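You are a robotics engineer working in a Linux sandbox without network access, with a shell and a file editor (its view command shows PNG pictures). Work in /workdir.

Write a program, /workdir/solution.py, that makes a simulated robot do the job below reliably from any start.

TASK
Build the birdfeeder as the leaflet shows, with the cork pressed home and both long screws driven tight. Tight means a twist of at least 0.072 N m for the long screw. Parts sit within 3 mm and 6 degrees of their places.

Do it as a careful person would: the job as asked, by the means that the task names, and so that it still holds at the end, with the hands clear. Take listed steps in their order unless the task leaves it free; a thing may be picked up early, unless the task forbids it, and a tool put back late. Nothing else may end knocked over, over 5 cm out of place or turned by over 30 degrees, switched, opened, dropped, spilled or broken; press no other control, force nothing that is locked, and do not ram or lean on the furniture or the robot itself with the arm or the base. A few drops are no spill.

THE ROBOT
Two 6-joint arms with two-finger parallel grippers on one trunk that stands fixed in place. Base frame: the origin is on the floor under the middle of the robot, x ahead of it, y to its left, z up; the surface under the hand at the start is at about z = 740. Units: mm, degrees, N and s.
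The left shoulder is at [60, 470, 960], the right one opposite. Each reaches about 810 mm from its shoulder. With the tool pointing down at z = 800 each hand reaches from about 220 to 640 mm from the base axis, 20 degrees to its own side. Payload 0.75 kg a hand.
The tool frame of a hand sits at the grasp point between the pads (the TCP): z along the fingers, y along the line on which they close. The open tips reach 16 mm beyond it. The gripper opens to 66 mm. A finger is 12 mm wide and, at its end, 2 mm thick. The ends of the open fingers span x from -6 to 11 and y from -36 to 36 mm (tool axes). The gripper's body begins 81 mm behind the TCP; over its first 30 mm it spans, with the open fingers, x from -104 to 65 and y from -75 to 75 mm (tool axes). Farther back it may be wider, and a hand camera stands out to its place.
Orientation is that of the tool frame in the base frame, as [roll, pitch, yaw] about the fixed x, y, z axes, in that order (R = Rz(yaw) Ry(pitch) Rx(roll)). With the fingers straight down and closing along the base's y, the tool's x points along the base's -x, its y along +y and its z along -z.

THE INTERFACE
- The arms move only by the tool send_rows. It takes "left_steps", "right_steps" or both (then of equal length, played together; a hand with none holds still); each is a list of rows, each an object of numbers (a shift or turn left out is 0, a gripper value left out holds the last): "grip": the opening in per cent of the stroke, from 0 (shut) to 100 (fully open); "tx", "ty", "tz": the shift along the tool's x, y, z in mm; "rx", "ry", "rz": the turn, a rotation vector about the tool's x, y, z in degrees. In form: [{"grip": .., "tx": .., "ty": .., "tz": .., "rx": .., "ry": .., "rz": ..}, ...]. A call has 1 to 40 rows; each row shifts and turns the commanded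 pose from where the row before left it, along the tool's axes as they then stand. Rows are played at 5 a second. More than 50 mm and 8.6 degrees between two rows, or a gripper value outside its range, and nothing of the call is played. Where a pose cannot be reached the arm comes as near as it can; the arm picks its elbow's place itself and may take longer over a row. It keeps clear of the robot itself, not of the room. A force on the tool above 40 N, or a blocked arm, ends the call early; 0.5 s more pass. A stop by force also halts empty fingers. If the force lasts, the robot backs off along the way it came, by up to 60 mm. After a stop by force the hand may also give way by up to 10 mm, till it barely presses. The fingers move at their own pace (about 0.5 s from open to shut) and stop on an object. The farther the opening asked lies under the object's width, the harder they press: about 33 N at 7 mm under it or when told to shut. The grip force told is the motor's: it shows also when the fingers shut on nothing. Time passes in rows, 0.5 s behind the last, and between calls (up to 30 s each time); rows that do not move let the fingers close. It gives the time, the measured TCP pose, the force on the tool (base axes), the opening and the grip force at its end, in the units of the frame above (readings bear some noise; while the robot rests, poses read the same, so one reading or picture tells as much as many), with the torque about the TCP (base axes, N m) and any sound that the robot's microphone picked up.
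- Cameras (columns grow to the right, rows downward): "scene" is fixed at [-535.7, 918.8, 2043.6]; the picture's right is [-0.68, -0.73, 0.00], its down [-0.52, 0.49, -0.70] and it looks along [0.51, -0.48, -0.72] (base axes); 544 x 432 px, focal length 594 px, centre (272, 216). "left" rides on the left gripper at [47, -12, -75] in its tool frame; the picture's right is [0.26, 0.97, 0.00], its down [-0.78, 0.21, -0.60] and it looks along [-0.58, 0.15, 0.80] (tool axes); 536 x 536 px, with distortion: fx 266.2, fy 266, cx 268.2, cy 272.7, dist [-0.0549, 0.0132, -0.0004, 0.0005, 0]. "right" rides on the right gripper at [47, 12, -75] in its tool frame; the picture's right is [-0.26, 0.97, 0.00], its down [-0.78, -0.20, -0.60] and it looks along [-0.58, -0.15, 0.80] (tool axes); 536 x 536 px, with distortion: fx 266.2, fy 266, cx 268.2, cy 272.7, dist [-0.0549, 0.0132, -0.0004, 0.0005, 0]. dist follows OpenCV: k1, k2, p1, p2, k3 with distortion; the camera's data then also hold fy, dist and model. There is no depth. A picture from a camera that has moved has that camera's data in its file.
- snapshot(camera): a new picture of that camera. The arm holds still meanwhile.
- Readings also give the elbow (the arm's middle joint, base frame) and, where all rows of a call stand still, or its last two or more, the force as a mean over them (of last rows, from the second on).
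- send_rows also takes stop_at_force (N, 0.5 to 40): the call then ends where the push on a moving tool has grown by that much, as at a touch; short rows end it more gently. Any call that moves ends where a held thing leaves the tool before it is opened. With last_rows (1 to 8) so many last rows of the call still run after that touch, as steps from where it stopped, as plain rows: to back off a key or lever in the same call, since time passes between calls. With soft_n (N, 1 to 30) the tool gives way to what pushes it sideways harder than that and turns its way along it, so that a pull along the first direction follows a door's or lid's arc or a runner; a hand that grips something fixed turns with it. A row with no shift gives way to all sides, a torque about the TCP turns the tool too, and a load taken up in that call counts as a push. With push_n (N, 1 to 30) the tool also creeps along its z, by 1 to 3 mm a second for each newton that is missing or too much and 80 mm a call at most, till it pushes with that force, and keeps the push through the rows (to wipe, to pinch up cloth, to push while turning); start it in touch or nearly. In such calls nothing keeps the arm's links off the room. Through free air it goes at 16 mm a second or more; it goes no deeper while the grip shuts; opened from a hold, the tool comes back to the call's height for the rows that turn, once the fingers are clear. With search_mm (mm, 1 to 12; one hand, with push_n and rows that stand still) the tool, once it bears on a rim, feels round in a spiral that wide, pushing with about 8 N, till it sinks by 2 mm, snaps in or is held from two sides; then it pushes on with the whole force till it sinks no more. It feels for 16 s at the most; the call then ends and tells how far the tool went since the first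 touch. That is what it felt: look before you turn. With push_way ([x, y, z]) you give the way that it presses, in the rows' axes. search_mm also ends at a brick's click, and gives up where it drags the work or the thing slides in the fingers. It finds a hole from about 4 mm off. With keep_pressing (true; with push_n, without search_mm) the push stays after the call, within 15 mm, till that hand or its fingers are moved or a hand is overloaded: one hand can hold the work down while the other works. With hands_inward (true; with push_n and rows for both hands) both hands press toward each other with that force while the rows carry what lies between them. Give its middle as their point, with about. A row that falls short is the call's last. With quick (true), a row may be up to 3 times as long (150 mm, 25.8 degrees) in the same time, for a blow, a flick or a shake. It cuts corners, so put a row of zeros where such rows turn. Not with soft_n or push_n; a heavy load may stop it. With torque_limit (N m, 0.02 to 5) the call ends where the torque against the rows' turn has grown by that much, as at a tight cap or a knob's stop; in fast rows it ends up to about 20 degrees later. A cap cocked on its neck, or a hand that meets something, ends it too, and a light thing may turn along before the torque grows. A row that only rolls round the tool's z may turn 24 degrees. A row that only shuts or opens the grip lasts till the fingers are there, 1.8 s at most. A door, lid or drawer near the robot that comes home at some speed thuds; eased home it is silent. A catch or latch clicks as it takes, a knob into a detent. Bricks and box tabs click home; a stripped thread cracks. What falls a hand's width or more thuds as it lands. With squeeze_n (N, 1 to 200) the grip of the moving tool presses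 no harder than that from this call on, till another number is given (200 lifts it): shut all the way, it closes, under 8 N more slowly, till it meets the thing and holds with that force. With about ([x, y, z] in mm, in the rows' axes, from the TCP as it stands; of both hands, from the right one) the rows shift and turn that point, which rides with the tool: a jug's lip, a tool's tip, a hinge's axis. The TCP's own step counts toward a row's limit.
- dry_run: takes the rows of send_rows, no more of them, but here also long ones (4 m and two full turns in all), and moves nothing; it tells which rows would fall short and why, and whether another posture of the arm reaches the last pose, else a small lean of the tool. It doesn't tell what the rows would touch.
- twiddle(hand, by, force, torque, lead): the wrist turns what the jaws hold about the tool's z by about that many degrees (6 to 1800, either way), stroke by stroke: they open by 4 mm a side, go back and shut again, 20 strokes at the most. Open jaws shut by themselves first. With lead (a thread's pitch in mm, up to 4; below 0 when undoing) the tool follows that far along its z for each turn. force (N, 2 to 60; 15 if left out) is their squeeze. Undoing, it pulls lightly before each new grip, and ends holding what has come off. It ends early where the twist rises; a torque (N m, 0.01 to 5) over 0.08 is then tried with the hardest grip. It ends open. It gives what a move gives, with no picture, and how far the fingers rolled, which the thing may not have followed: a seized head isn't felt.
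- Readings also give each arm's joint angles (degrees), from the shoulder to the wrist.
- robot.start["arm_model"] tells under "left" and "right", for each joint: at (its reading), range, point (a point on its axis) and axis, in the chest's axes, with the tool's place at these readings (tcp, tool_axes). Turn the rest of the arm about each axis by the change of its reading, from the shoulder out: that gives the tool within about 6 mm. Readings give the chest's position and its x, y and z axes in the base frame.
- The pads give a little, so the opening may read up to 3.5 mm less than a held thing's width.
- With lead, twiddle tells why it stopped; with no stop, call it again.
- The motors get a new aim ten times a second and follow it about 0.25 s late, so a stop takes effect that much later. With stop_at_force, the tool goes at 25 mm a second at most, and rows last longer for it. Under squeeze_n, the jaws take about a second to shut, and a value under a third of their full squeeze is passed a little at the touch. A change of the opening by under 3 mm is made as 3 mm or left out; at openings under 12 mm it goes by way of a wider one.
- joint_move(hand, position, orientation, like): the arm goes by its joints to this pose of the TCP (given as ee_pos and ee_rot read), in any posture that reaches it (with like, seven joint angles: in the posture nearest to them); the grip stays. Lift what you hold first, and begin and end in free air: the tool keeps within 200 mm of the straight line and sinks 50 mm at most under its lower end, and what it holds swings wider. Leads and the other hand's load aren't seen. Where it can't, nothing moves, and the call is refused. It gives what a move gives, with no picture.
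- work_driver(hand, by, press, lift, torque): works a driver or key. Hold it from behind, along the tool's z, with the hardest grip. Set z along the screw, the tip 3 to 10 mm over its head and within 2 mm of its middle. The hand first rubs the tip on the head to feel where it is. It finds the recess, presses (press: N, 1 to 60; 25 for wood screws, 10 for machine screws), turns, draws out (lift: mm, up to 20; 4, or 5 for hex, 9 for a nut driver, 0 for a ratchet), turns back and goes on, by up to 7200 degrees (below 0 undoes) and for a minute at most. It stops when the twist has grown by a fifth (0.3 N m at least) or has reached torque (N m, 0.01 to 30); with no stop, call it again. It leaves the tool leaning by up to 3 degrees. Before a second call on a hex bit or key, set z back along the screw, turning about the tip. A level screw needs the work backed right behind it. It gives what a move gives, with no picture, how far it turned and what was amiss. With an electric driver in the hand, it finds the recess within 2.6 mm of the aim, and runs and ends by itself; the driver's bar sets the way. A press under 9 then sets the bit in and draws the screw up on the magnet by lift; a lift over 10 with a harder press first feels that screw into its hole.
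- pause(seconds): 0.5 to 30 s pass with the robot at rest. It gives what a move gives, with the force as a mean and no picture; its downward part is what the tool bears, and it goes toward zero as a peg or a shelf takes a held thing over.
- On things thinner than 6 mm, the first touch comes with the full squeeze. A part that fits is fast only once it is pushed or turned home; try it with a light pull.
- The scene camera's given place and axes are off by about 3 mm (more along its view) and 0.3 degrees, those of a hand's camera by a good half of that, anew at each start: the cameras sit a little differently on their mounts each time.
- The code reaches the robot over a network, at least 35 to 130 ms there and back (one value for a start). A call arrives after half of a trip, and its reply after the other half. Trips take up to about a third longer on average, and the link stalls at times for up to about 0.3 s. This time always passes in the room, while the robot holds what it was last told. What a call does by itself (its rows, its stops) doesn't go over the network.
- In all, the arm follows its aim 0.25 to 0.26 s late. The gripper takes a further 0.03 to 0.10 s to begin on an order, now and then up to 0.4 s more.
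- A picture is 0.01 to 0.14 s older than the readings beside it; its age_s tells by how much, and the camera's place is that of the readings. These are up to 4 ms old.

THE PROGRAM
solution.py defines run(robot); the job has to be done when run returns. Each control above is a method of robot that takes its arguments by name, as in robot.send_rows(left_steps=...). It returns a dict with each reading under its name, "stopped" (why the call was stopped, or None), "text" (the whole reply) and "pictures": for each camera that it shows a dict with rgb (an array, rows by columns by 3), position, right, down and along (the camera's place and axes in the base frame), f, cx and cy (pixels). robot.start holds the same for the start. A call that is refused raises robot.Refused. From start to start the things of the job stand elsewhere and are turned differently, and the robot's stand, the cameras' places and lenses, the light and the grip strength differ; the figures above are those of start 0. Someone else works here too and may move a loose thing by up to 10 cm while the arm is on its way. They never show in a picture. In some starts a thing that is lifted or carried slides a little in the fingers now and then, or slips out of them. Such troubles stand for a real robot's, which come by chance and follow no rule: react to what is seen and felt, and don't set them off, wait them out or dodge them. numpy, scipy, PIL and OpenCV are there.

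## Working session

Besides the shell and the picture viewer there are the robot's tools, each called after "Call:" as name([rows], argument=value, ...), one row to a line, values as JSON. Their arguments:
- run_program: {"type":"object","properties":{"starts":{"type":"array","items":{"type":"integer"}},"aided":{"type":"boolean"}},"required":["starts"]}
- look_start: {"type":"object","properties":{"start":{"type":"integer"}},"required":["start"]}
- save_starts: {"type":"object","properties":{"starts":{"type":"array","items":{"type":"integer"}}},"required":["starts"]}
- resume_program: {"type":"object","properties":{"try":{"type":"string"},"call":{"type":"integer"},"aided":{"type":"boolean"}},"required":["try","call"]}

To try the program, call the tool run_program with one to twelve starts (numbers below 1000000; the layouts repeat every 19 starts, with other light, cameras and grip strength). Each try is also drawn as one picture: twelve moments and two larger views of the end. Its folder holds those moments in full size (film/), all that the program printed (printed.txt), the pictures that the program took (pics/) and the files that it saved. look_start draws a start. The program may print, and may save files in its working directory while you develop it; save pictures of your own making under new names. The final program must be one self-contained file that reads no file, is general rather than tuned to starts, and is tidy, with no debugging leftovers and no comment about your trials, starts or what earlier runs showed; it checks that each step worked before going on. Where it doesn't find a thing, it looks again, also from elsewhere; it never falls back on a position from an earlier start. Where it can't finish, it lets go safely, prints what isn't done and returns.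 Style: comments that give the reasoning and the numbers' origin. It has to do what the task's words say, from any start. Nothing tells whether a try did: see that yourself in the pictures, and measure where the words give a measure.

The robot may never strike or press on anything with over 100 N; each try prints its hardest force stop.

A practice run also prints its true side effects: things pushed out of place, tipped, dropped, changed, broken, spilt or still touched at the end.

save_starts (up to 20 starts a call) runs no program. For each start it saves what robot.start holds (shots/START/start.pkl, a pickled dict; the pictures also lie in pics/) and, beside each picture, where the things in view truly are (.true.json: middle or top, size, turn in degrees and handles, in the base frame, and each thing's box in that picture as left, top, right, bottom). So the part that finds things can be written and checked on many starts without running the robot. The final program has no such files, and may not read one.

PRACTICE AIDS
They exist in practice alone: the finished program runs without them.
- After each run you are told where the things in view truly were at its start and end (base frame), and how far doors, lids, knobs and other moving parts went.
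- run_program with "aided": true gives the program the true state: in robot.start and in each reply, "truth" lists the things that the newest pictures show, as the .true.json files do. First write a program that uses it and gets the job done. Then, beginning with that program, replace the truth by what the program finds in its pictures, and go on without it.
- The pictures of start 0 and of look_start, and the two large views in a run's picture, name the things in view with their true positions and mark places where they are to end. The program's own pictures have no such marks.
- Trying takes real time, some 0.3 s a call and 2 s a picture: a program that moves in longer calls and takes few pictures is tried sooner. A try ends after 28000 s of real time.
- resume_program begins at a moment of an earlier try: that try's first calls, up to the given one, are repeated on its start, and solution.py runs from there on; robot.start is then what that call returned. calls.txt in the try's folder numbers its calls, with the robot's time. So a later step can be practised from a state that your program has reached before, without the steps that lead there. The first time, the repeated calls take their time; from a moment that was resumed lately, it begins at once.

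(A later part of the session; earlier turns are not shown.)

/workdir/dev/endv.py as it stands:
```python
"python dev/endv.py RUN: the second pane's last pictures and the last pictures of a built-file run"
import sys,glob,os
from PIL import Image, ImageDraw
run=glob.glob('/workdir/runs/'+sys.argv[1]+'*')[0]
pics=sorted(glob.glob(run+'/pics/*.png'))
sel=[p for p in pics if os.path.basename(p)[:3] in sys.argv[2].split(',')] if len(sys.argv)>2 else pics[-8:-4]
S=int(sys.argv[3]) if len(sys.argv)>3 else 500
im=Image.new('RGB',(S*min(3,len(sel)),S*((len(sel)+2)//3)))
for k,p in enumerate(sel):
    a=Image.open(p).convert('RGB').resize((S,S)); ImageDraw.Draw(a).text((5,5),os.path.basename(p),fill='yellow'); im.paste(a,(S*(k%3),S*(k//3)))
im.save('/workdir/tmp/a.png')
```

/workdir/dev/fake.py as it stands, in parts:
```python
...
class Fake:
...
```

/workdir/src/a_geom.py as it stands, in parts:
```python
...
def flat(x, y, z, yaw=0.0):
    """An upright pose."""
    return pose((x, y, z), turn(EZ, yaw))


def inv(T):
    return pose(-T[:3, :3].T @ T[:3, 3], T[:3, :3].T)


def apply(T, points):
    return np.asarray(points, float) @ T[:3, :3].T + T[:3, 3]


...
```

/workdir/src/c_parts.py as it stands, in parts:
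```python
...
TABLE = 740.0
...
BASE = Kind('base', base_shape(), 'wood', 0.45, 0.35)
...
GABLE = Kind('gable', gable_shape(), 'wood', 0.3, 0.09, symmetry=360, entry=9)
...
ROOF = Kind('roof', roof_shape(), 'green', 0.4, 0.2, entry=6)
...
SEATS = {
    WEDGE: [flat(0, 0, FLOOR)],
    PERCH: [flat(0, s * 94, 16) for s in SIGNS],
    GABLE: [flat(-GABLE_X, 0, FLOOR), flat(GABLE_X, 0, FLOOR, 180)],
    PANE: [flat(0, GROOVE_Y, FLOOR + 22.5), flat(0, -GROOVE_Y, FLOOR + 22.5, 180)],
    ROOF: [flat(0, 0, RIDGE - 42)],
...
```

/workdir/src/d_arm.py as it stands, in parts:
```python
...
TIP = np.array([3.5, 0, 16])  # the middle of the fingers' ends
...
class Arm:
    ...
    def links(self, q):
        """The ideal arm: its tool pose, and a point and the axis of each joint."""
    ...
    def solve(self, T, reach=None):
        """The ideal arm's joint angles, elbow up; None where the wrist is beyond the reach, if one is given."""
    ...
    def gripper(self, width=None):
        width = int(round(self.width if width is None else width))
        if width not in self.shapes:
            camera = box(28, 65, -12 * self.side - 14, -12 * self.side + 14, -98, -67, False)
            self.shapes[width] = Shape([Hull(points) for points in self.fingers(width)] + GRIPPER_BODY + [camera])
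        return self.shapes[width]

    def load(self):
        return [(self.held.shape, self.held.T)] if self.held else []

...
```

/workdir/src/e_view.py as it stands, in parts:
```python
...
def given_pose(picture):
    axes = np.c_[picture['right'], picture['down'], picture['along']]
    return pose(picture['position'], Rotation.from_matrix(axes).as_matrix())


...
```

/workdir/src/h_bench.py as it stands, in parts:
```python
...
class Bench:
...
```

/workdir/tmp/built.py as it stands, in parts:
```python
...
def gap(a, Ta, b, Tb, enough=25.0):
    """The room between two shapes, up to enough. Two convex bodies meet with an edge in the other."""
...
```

View /workdir/runs/072_start243/film.png

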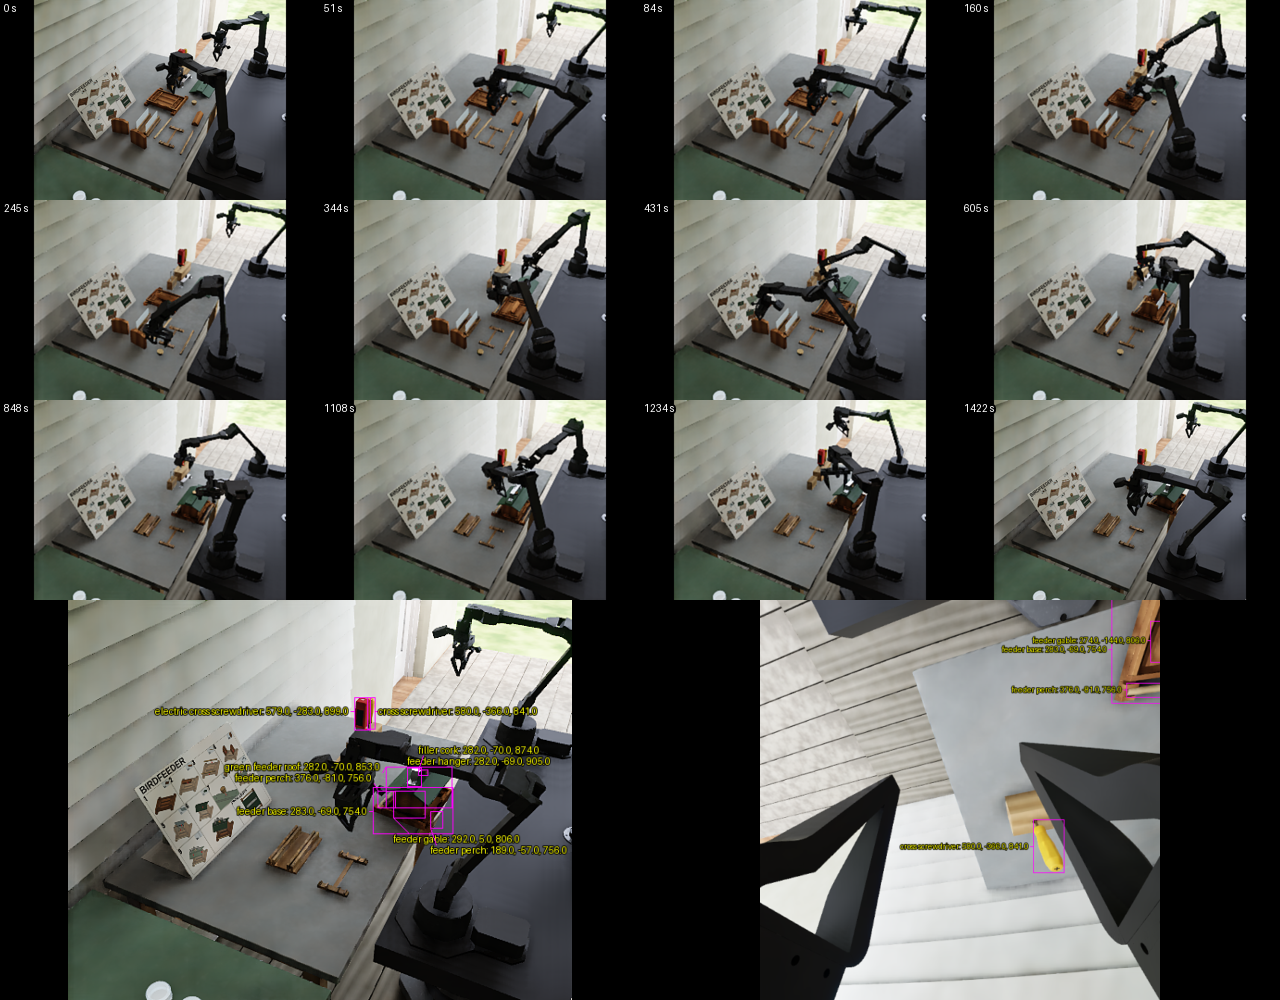

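```bash
cd /workdir && python dev/endv.py 072_start243 519,520,524,528,530,534 500; for n in 519_left 520_right 524_left; do cut -c1-150 runs/072_start243/pics/$n.json; echo; done; grep -l "see .* base MOVED" runs/0[5-6]*/notes.txt | wc -l; grep -h -E "base is lost|still base|find base" runs/0[3-7]*/notes.txt | head; cat src/b_shape.py | sed -n 1,145p
```

```text
{"position": [200.0, 322.6, 958.1], "right": [0.7504, 0.6373, -0.175], "down": [0.1797, 0.0581, 0.982], "along": [0.6361, -0.7684, -0.0709], "f": 266.

{"position": [264.6, 15.7, 1004.4], "right": [-0.6613, 0.7101, 0.2418], "down": [0.342, -0.0015, 0.9396], "along": [0.6676, 0.7041, -0.242], "f": 266.

{"position": [439.3, 199.5, 974.3], "right": [0.6835, -0.7199, -0.1216], "down": [-0.2083, -0.3519, 0.9126], "along": [-0.6997, -0.5983, -0.3904], "f"

48
# ----------------------------------------------------------------------------
# Shapes: convex prisms, whose creases a picture shows as edges.
# ----------------------------------------------------------------------------
class Prism:
    """A convex outline drawn out along an axis; the outline's coordinates are the two next axes."""

    def __init__(self, outline, axis, low, high, sharp=True):
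        outline = np.asarray(outline, float)
        n = len(outline)
        self.sharp = sharp
        self.corners = np.roll(np.vstack([np.c_[np.full(n, end), outline] for end in (low, high)]), axis, 1)
        side = np.roll(outline, -1, 0) - outline
        out = unit(np.c_[side[:, 1], -side[:, 0]])
        out *= np.sign(out[0] @ (outline[0] - outline.mean(0)))
        up = math.copysign(1, high - low)
        self.normals = np.roll(np.vstack([np.c_[np.zeros(n), out], [-up, 0, 0], [up, 0, 0]]), axis, 1)
        self.offsets = (self.normals @ self.corners.T).max(1)
        # Each crease: its two corners and its two faces.
        self.creases = [c for i in range(n) for c in (
            (i, (i + 1) % n, i, n), (n + i, n + (i + 1) % n, i, n + 1), (i, n + i, i, (i - 1) % n))]


class Hull:
    """The convex hull of some points; it hides and obstructs, but is never looked for."""
    sharp = False

    def __init__(self, points):
        self.corners = np.array(points, float)
        hull = ConvexHull(self.corners)
        planes = np.unique(hull.equations.round(4), axis=0)
        self.normals, self.offsets = planes[:, :3], -planes[:, 3]
        self.creases = {tuple(sorted(pair)) for face in hull.simplices for pair in itertools.combinations(face, 2)}


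def box(x0, x1, y0, y1, z0, z1, sharp=True):
    return Prism([(x0, y0), (x1, y0), (x1, y1), (x0, y1)], 2, z0, z1, sharp)


def drum(radius, axis, low, high, centre=(0, 0)):
    """A cylinder; its edges are given as rings and rods."""
    a = np.arange(12) * math.pi / 6
    return Prism(0.98 * radius * np.c_[np.cos(a), np.sin(a)] + centre, axis, low, high, sharp=False)


class Shape:
    """rings: (centre, normal of the face, radius, is a hole).
    rods: (end, end, radius, radius) and, for a rounded edge, the way that it faces.
    lines: (end, end, normal, normal) for edges that no prism has."""

    def __init__(self, prisms, rings=(), rods=(), lines=(), step=3.0, skip=None):
        self.prisms, self.rings, self.rods, self.step = prisms, rings, rods, step
        self.corners = np.vstack([p.corners for p in prisms])
        self.middle = (self.corners.min(0) + self.corners.max(0)) / 2
        self.half = np.ptp(self.corners, axis=0) / 2
        self.radius = np.linalg.norm(self.corners - self.middle, axis=1).max()
        wire = np.vstack([np.linspace(a, b, 2 + int(np.linalg.norm(b - a) / max(step, 5)))
                          for p in prisms for a, b in (p.corners[list(c[:2])] for c in p.creases)])
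        self.wire = wire[np.unique(np.rint(wire / 2), axis=0, return_index=True)[1]]
        most = max(len(p.offsets) for p in prisms)
        self.normals = np.array([np.resize(p.normals, (most, 3)) for p in prisms])
        self.offsets = np.array([np.resize(p.offsets, most) for p in prisms])
        self.lines = [(p.corners[a], p.corners[b], p.normals[f], p.normals[g])
                      for p in prisms if p.sharp for a, b, f, g in p.creases]
        own = len(self.lines)
        self.lines += [tuple(np.array(line, float)) for line in lines]
        rows = []
        for k, (a, b, n1, n2) in enumerate(self.lines):
            length = np.linalg.norm(b - a)
            count = max(1, round((length - 2) / step))
            for t in (1 + (np.arange(count) + 0.5) / count * (length - 2)) / length:
                rows.append(np.r_[a + t * (b - a), (b - a) / length, n1, n2, k, t])
        for k, (centre, normal, radius, hole) in enumerate(rings, len(self.lines)):
            u = unit(np.cross(normal, EX if abs(normal[0]) < 0.9 else EY))
            v = np.cross(normal, u)
            for t in np.linspace(0, 2 * math.pi, max(12, int(2 * math.pi * radius / step)), endpoint=False):
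                out = u * math.cos(t) + v * math.sin(t)
                rows.append(np.r_[centre + radius * out, np.cross(normal, out), normal, normal if hole else out, k, t])
        rows = np.array(rows).reshape(-1, 14)
        point, n1, n2 = rows[:, :3], rows[:, 6:9], rows[:, 9:12]
        # Where prisms abut there is no crease: the space just outside a face is then filled.
        buried = np.zeros(len(rows), bool)
        for a, b in ((n1, n2), (n2, n1)):
            buried |= self.distance(point + 0.3 * a - 0.3 * unit(b - a * (a * b).sum(1, keepdims=True))) < 0
        buried &= rows[:, 12] < own
        if skip:
            buried |= skip(*point.T)
        self.samples = rows[~buried]

    def distance(self, points):
        """How far the points lie outside the shape at least; below zero inside."""
        beyond = self.normals.reshape(-1, 3) @ points.T - self.offsets.reshape(-1, 1)
        return beyond.reshape(self.offsets.shape + (-1,)).max(1).min(0)

    def near(self, points, reach):
        return points[(np.abs(points - self.middle) < self.half + reach).all(1)]

    def hides(self, eye, points, margin=-0.15):
        """Which points the shape, grown by the margin, hides from the eye; all in the shape's frame."""
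        sight = points - eye
        closest = np.clip(sight @ (self.middle - eye) / (sight * sight).sum(1), 0, 1)
        hidden = np.linalg.norm(eye + closest[:, None] * sight - self.middle, axis=1) < self.radius + 1
        if hidden.any():
            room = (self.offsets + margin - self.normals @ eye).astype(np.float32)[..., None]
            rate = self.normals.astype(np.float32) @ sight[hidden].T.astype(np.float32)
            with np.errstate(divide='ignore', invalid='ignore'):
                t = room / rate
            enter = np.where(rate < 0, t, 0).max(1)
            leave = np.where(rate >= 0, t, 1).min(1)
            hidden[hidden] = (np.maximum(enter, 0) < np.minimum(leave, 1)).any(0)
        return hidden

    def edges(self, eye):
        """Edge samples facing the eye, as rows of point, tangent, two normals, line number, parameter."""
        rows = self.samples
        sight = unit(eye - rows[:, :3])
        facing = np.maximum((sight * rows[:, 6:9]).sum(1), (sight * rows[:, 9:12]).sum(1))
        found = [rows[facing > 0.05]]
        for k, (a, b, ra, rb, *faces) in enumerate(self.rods):
            a, b = np.array(a, float), np.array(b, float)
            count = max(2, round(np.linalg.norm(b - a) / self.step))
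            t = ((np.arange(count) + 0.5) / count)[:, None]
            axis, radius = unit(b - a), ra + t * (rb - ra)
            toward = eye - a - ((eye - a) @ axis) * axis
            # The outline is where the surface's normal stands square to the line of sight.
            cos = (ra + (rb - ra) * ((eye - a) @ axis) / np.linalg.norm(b - a)) / (np.linalg.norm(toward) + 1e-6)
            if abs(cos) < 0.9:
                for side in (-1, 1):
                    out = cos * unit(toward) + side * math.sqrt(1 - cos ** 2) * np.cross(axis, unit(toward))
                    if faces and out @ unit(faces[0]) < math.sqrt(0.5):
                        continue
                    fixed = np.r_[unit(b - a + (rb - ra) * out), out, out, -1 - 2 * k - (side > 0)]
                    found.append(np.c_[a + t * (b - a) + radius * out, np.tile(fixed, (count, 1)), t])
        return np.vstack(found)


def gap(a, Ta, b, Tb, enough=25.0):
    """The room between two shapes, up to enough. Two convex bodies meet with an edge in the other."""
    between = inv(Ta) @ Tb
    if np.linalg.norm(apply(between, b.middle) - a.middle) > a.radius + b.radius + enough:
        return enough
    for shape, other, T in ((a, b, between), (b, a, inv(between))):
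        points = shape.near(apply(T, other.wire), max(enough, 0))
        if len(points):
            enough = min(enough, shape.distance(points).min())
    return enough
```

View /workdir/tmp/a.png

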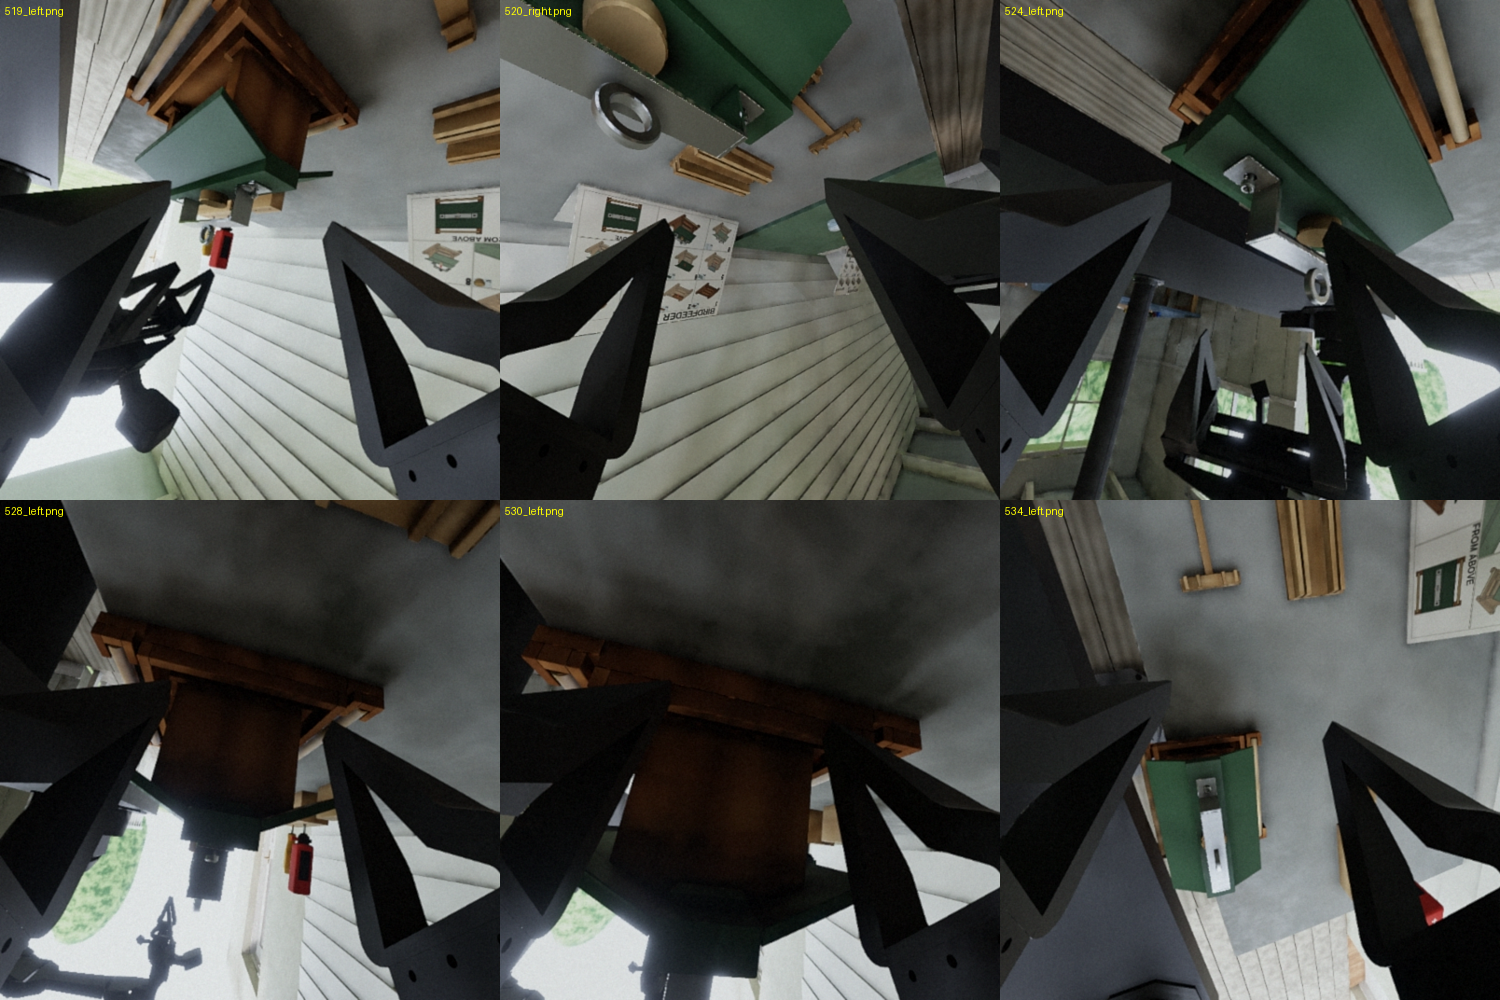

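```bash
cd /workdir && cat src/g_space.py && cat > tmp/t2.py <<'E'
exec(open('/workdir/dev/ck.py').read())
import json,time
from PIL import Image
from fake import Fake
b=Bench(Fake(vars(sol),0)); h=b.left
def q_of(name):
    d=json.load(open(f'/workdir/runs/072_start243/pics/{name}.json'))
    return h.solve(given_pose(d)@inv(h.mount))
qs=[q_of(n) for n in ('528_left','530_left','532_left','534_left')]
for q in qs: print(np.round(h.links(q)[0][:3,3]), np.round(h.links(q)[0][:3,2],2))
tip=apply(h.links(qs[1])[0],TIP); print('tip',tip)
B=flat(338,tip[1]-119-18,TABLE,-90)
for t in np.linspace(0,1,11):
    T=h.links(qs[1]+t*(qs[2]-qs[1]))[0]
    print(round(t,1),np.round(apply(T,TIP)),[round(gap(h.gripper(66),T,k.shape,B@s),1) for k,s in ((BASE,np.eye(4)),(GABLE,SEATS[GABLE][0]),(ROOF,SEATS[ROOF][0]))])
E
python tmp/t2.py; python dev/endv.py 072_start243 530,532,534 500
```

```text
# ----------------------------------------------------------------------------
# Room to move.
# ----------------------------------------------------------------------------
LINK = 42.0      # an arm's half thickness
BERTH = 22.0     # kept on journeys: the tool trails its aim and cuts corners by some 10 mm


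class Space:
    """What one hand has to keep clear of: the table, the stand, solids as (shape, pose), and the other
    arm in some postures. A load is a (shape, pose in the hand)."""

    def __init__(self, hand, solids, other=None, postures=(), furniture=True):
        self.hand, self.solids, self.furniture = hand, list(solids), furniture
        self.bones = np.vstack([other.bones(q) for q in postures]) if postures else np.zeros((0, 3))
        for q in postures:
            self.solids += [(shape, other.pose(q) @ T) for shape, T in [(other.gripper(OPENING), np.eye(4))] + other.load()]
        self.middles = np.array([apply(T, shape.middle) for shape, T in self.solids]).reshape(-1, 3)
        self.radii = np.array([shape.radius for shape, _ in self.solids])

    def gaps(self, q, width, load=(), enough=BERTH):
        """The room to each obstacle, up to enough."""
        hand = self.hand
        T, gripper, bones = hand.pose(q), hand.gripper(width), hand.bones(q)
        if self.furniture:
            yield gap(STAND, np.eye(4), gripper, hand.aim_for(q), enough + hand.shyness + 1) - hand.shyness
        for shape, at in [(gripper, T)] + [(shape, T @ held) for shape, held in load]:
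            if self.furniture:
                yield apply(at, shape.corners)[:, 2].min() - TABLE
                yield gap(STAND, np.eye(4), shape, at, enough) + 4
            for k in np.flatnonzero(np.linalg.norm(self.middles - apply(at, shape.middle), axis=1)
                                    < self.radii + shape.radius + enough):
                yield gap(shape, at, *self.solids[k], enough)
            if len(self.bones):
                yield shape.distance(apply(inv(at), self.bones)).min() - LINK
        apart = np.linalg.norm(self.middles[:, None] - bones, axis=2).min(1, initial=np.inf)
        for k in np.flatnonzero(apart < self.radii + LINK + enough):
            shape, at = self.solids[k]
            yield shape.distance(apply(inv(at), bones)).min() - LINK
        yield np.linalg.norm(self.bones[:, None] - bones, axis=2).min(initial=np.inf) - 2 * LINK

    def room(self, q, width, load=(), enough=BERTH):
        return min(enough, *self.gaps(q, width, load, enough))

    def crowding(self, q, width, load=(), least=0.5):
        """A cost for every obstacle within 12 mm; infinite where one is closer than `least`."""
        cost = 0.0
        for room in self.gaps(q, width, load, 12.0):
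            if room < least:
                return math.inf
            cost += (max(12 - room, 0) / 8) ** 3
        return cost

    def raised(self, q, by):
        """The joints with the tool shifted, and drawn toward the shoulder where it is then out of reach."""
        T = shifted(self.hand.links(q)[0], by)
        wrist = T[:3, 3] - WRIST * T[:3, 2] - self.hand.shoulder
        beyond = np.linalg.norm(wrist[:2]) - math.sqrt(max((REACH - 20) ** 2 - wrist[2] ** 2, 0))
        q_up = self.hand.solve(shifted(T, -max(beyond, 0) * unit(wrist * (1, 1, 0))))
        return np.clip(q + wrap(q_up - q), LOWEST + 5, HIGHEST - 5)

    def route(self, start, goal, width, load=(), tries=60, berth=BERTH):
        """Joint waypoints by way of a point over either end, with the corners cut: as low as gives the full
        berth, which grows from what there is at the ends. Then by points drawn at random; None if all fail."""
        ends = [self.room(q, width, load) - 1.5 for q in (start, goal)]
        random = np.random.default_rng(0)
        rises = [(a * EZ, b * EZ) for a, b in ((0, 0), (40, 40), (90, 40), (40, 90), (100, 100), (170, 40), (40, 170),
                                               (170, 170), (250, 100), (100, 250), (260, 260))]
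        rises += [random.uniform((-1, -1, 0.3), (1, 1, 1.6), (2, 3)) * random.uniform(30, 200, (2, 1)) for _ in range(tries)]
        for first, second in rises:
            corners = np.array([start, self.raised(start, first), self.raised(goal, second), goal])
            path = np.vstack([np.linspace(a, b, 1 + int(np.abs(b - a).max() / 2), endpoint=False)
                              for a, b in zip(corners, corners[1:])] + [goal])
            for _ in range(8):
                path[1:-1] = (path[:-2] + path[1:-1] + path[2:]) / 3
            poses = [self.hand.links(q)[0] for q in path]
            length = np.r_[0, np.cumsum([size_of(inv(a) @ b) for a, b in zip(poses, poses[1:])])]
            need = np.minimum(berth - 0.1, np.minimum(ends[0] + np.maximum(length - 20, 0) / 6,
                                                      ends[1] + np.maximum(length[-1] - length - 20, 0) / 6))
            if all(room >= need[k] for k in random.permutation(len(path)) for room in self.gaps(path[k], width, load)):
                return path[1:]
        return None
[343. 227. 833.] [ 0.01 -0.55 -0.83]
[344. 196. 787.] [ 0.01 -0.55 -0.83]
[ 265.   21. 1017.] [ 0.34  0.22 -0.92]
[ 317.  107. 1087.] [ 0.31  0.27 -0.91]
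tip [344.33 189.64 772.21]
0.0 [344. 190. 772.] [np.float64(19.4), 25.0, 25.0]
0.1 [332. 147. 791.] [np.float64(16.6), np.float64(1.2), np.float64(-5.2)]
0.2 [316. 116. 808.] [25.0, np.float64(-6.9), np.float64(-4.4)]
0.3 [300.  93. 823.] [25.0, np.float64(4.6), np.float64(-8.9)]
0.4 [287.  78. 838.] [25.0, np.float64(20.4), np.float64(-8.4)]
0.5 [279.  67. 854.] [25.0, 25.0, np.float64(-7.9)]
0.6 [275.  58. 874.] [25.0, 25.0, np.float64(4.5)]
0.7 [276.  50. 898.] [25.0, 25.0, np.float64(18.3)]
0.8 [277.  42. 927.] [25.0, 25.0, 25.0]
0.9 [276.  34. 963.] [25.0, 25.0, 25.0]
1.0 [ 271.   28. 1004.] [25.0, 25.0, 25.0]
```

View /workdir/tmp/a.png

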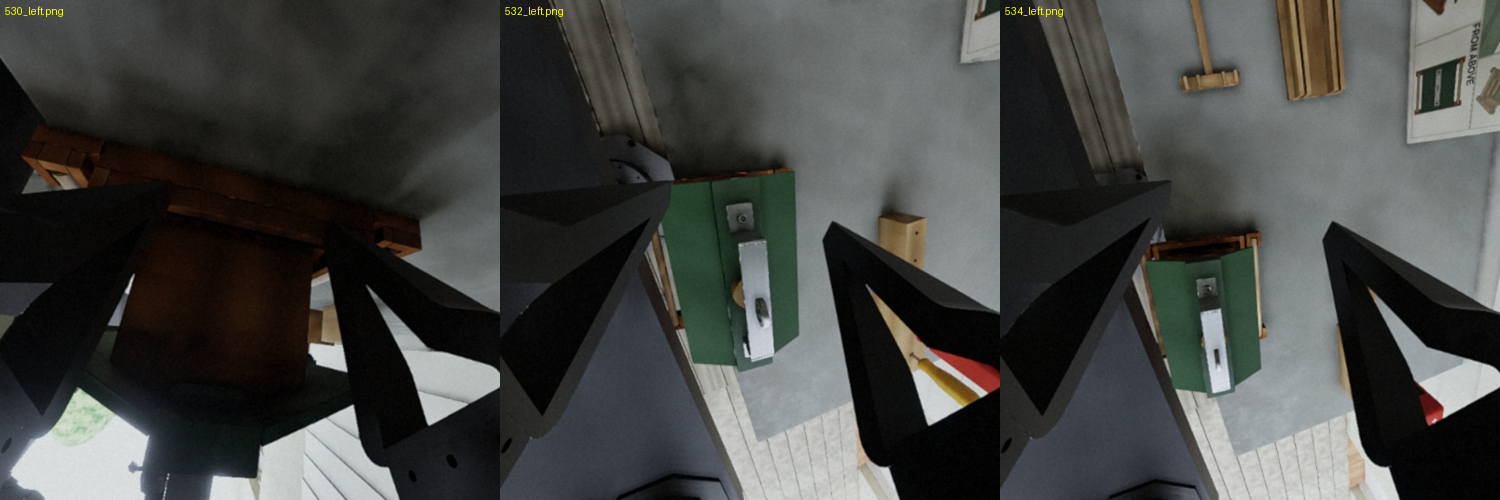

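```bash
cd /workdir; ls src; wc -l src/* solution.py; cmp solution.py bak/solution_071.py; grep -n "lost" src/*.py
```

```text
a_geom.py
b_shape.py
c_parts.py
d_arm.py
e_view.py
f_hand.py
g_space.py
h_bench.py
i_find.py
j_survey.py
k_plan.py
l_moves.py
m_job.py
   110 src/a_geom.py
   145 src/b_shape.py
   145 src/c_parts.py
   258 src/d_arm.py
   238 src/e_view.py
   179 src/f_hand.py
    83 src/g_space.py
   173 src/h_bench.py
   127 src/i_find.py
   238 src/j_survey.py
   294 src/k_plan.py
   452 src/l_moves.py
   481 src/m_job.py
  2887 solution.py
  5810 total
src/c_parts.py:21:    """Edges on the table are lost in their own shadow."""
src/d_arm.py:70:        self.lost = False
src/d_arm.py:87:        return any(isinstance(carrier, Thing) and carrier.lost for carrier in self.carriers())
src/f_hand.py:86:        """Sends the commanded poses as rows. A stop, by force or because a held thing is lost, is trouble."""
src/j_survey.py:100:            if self.base.parent is None and not self.base.lost:
src/j_survey.py:204:        """Whether the views show a lost thing where it was, unless that place is false, or else on the table within
src/j_survey.py:206:        last, thing.lost = thing.pose(), False
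src/j_survey.py:213:        thing.lost = True
src/j_survey.py:217:                thing.lost = False
src/j_survey.py:238:        raise Trouble(f'the {thing.kind.name} is lost')
src/l_moves.py:329:                thing.lost = True
src/l_moves.py:331:            return not thing.lost and np.linalg.norm(shift) < 14 and np.linalg.norm(turned) < 9
src/l_moves.py:345:            hand.aim, thing.lost = None, True
src/l_moves.py:360:            thing.lost = True
src/l_moves.py:404:        thing.lost = not self.look([hand], thing)
src/l_moves.py:450:        thing.lost = not seen and kind is not SCREW
src/l_moves.py:451:        if not thing.lost and approach.sits():
src/m_job.py:62:                thing.lost, hand.held = True, None
src/m_job.py:75:                    if thing.lost:
src/m_job.py:140:                thing.lost = thing.parent is None
src/m_job.py:219:            self.base.lost = not self.look([hand], self.base)
src/m_job.py:225:        return not self.base.lost and -18 < dx < 32 and -58 < dy < 38 and abs(wrap(yaw_of(T) + 90, 180)) < 7
src/m_job.py:277:            thing.lost = not self.look([hand], thing)
src/m_job.py:360:        self.persist('pushing the feeder', lambda: not self.base.lost and self.short_of_reach(0.9) == 0, step, 4)
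```

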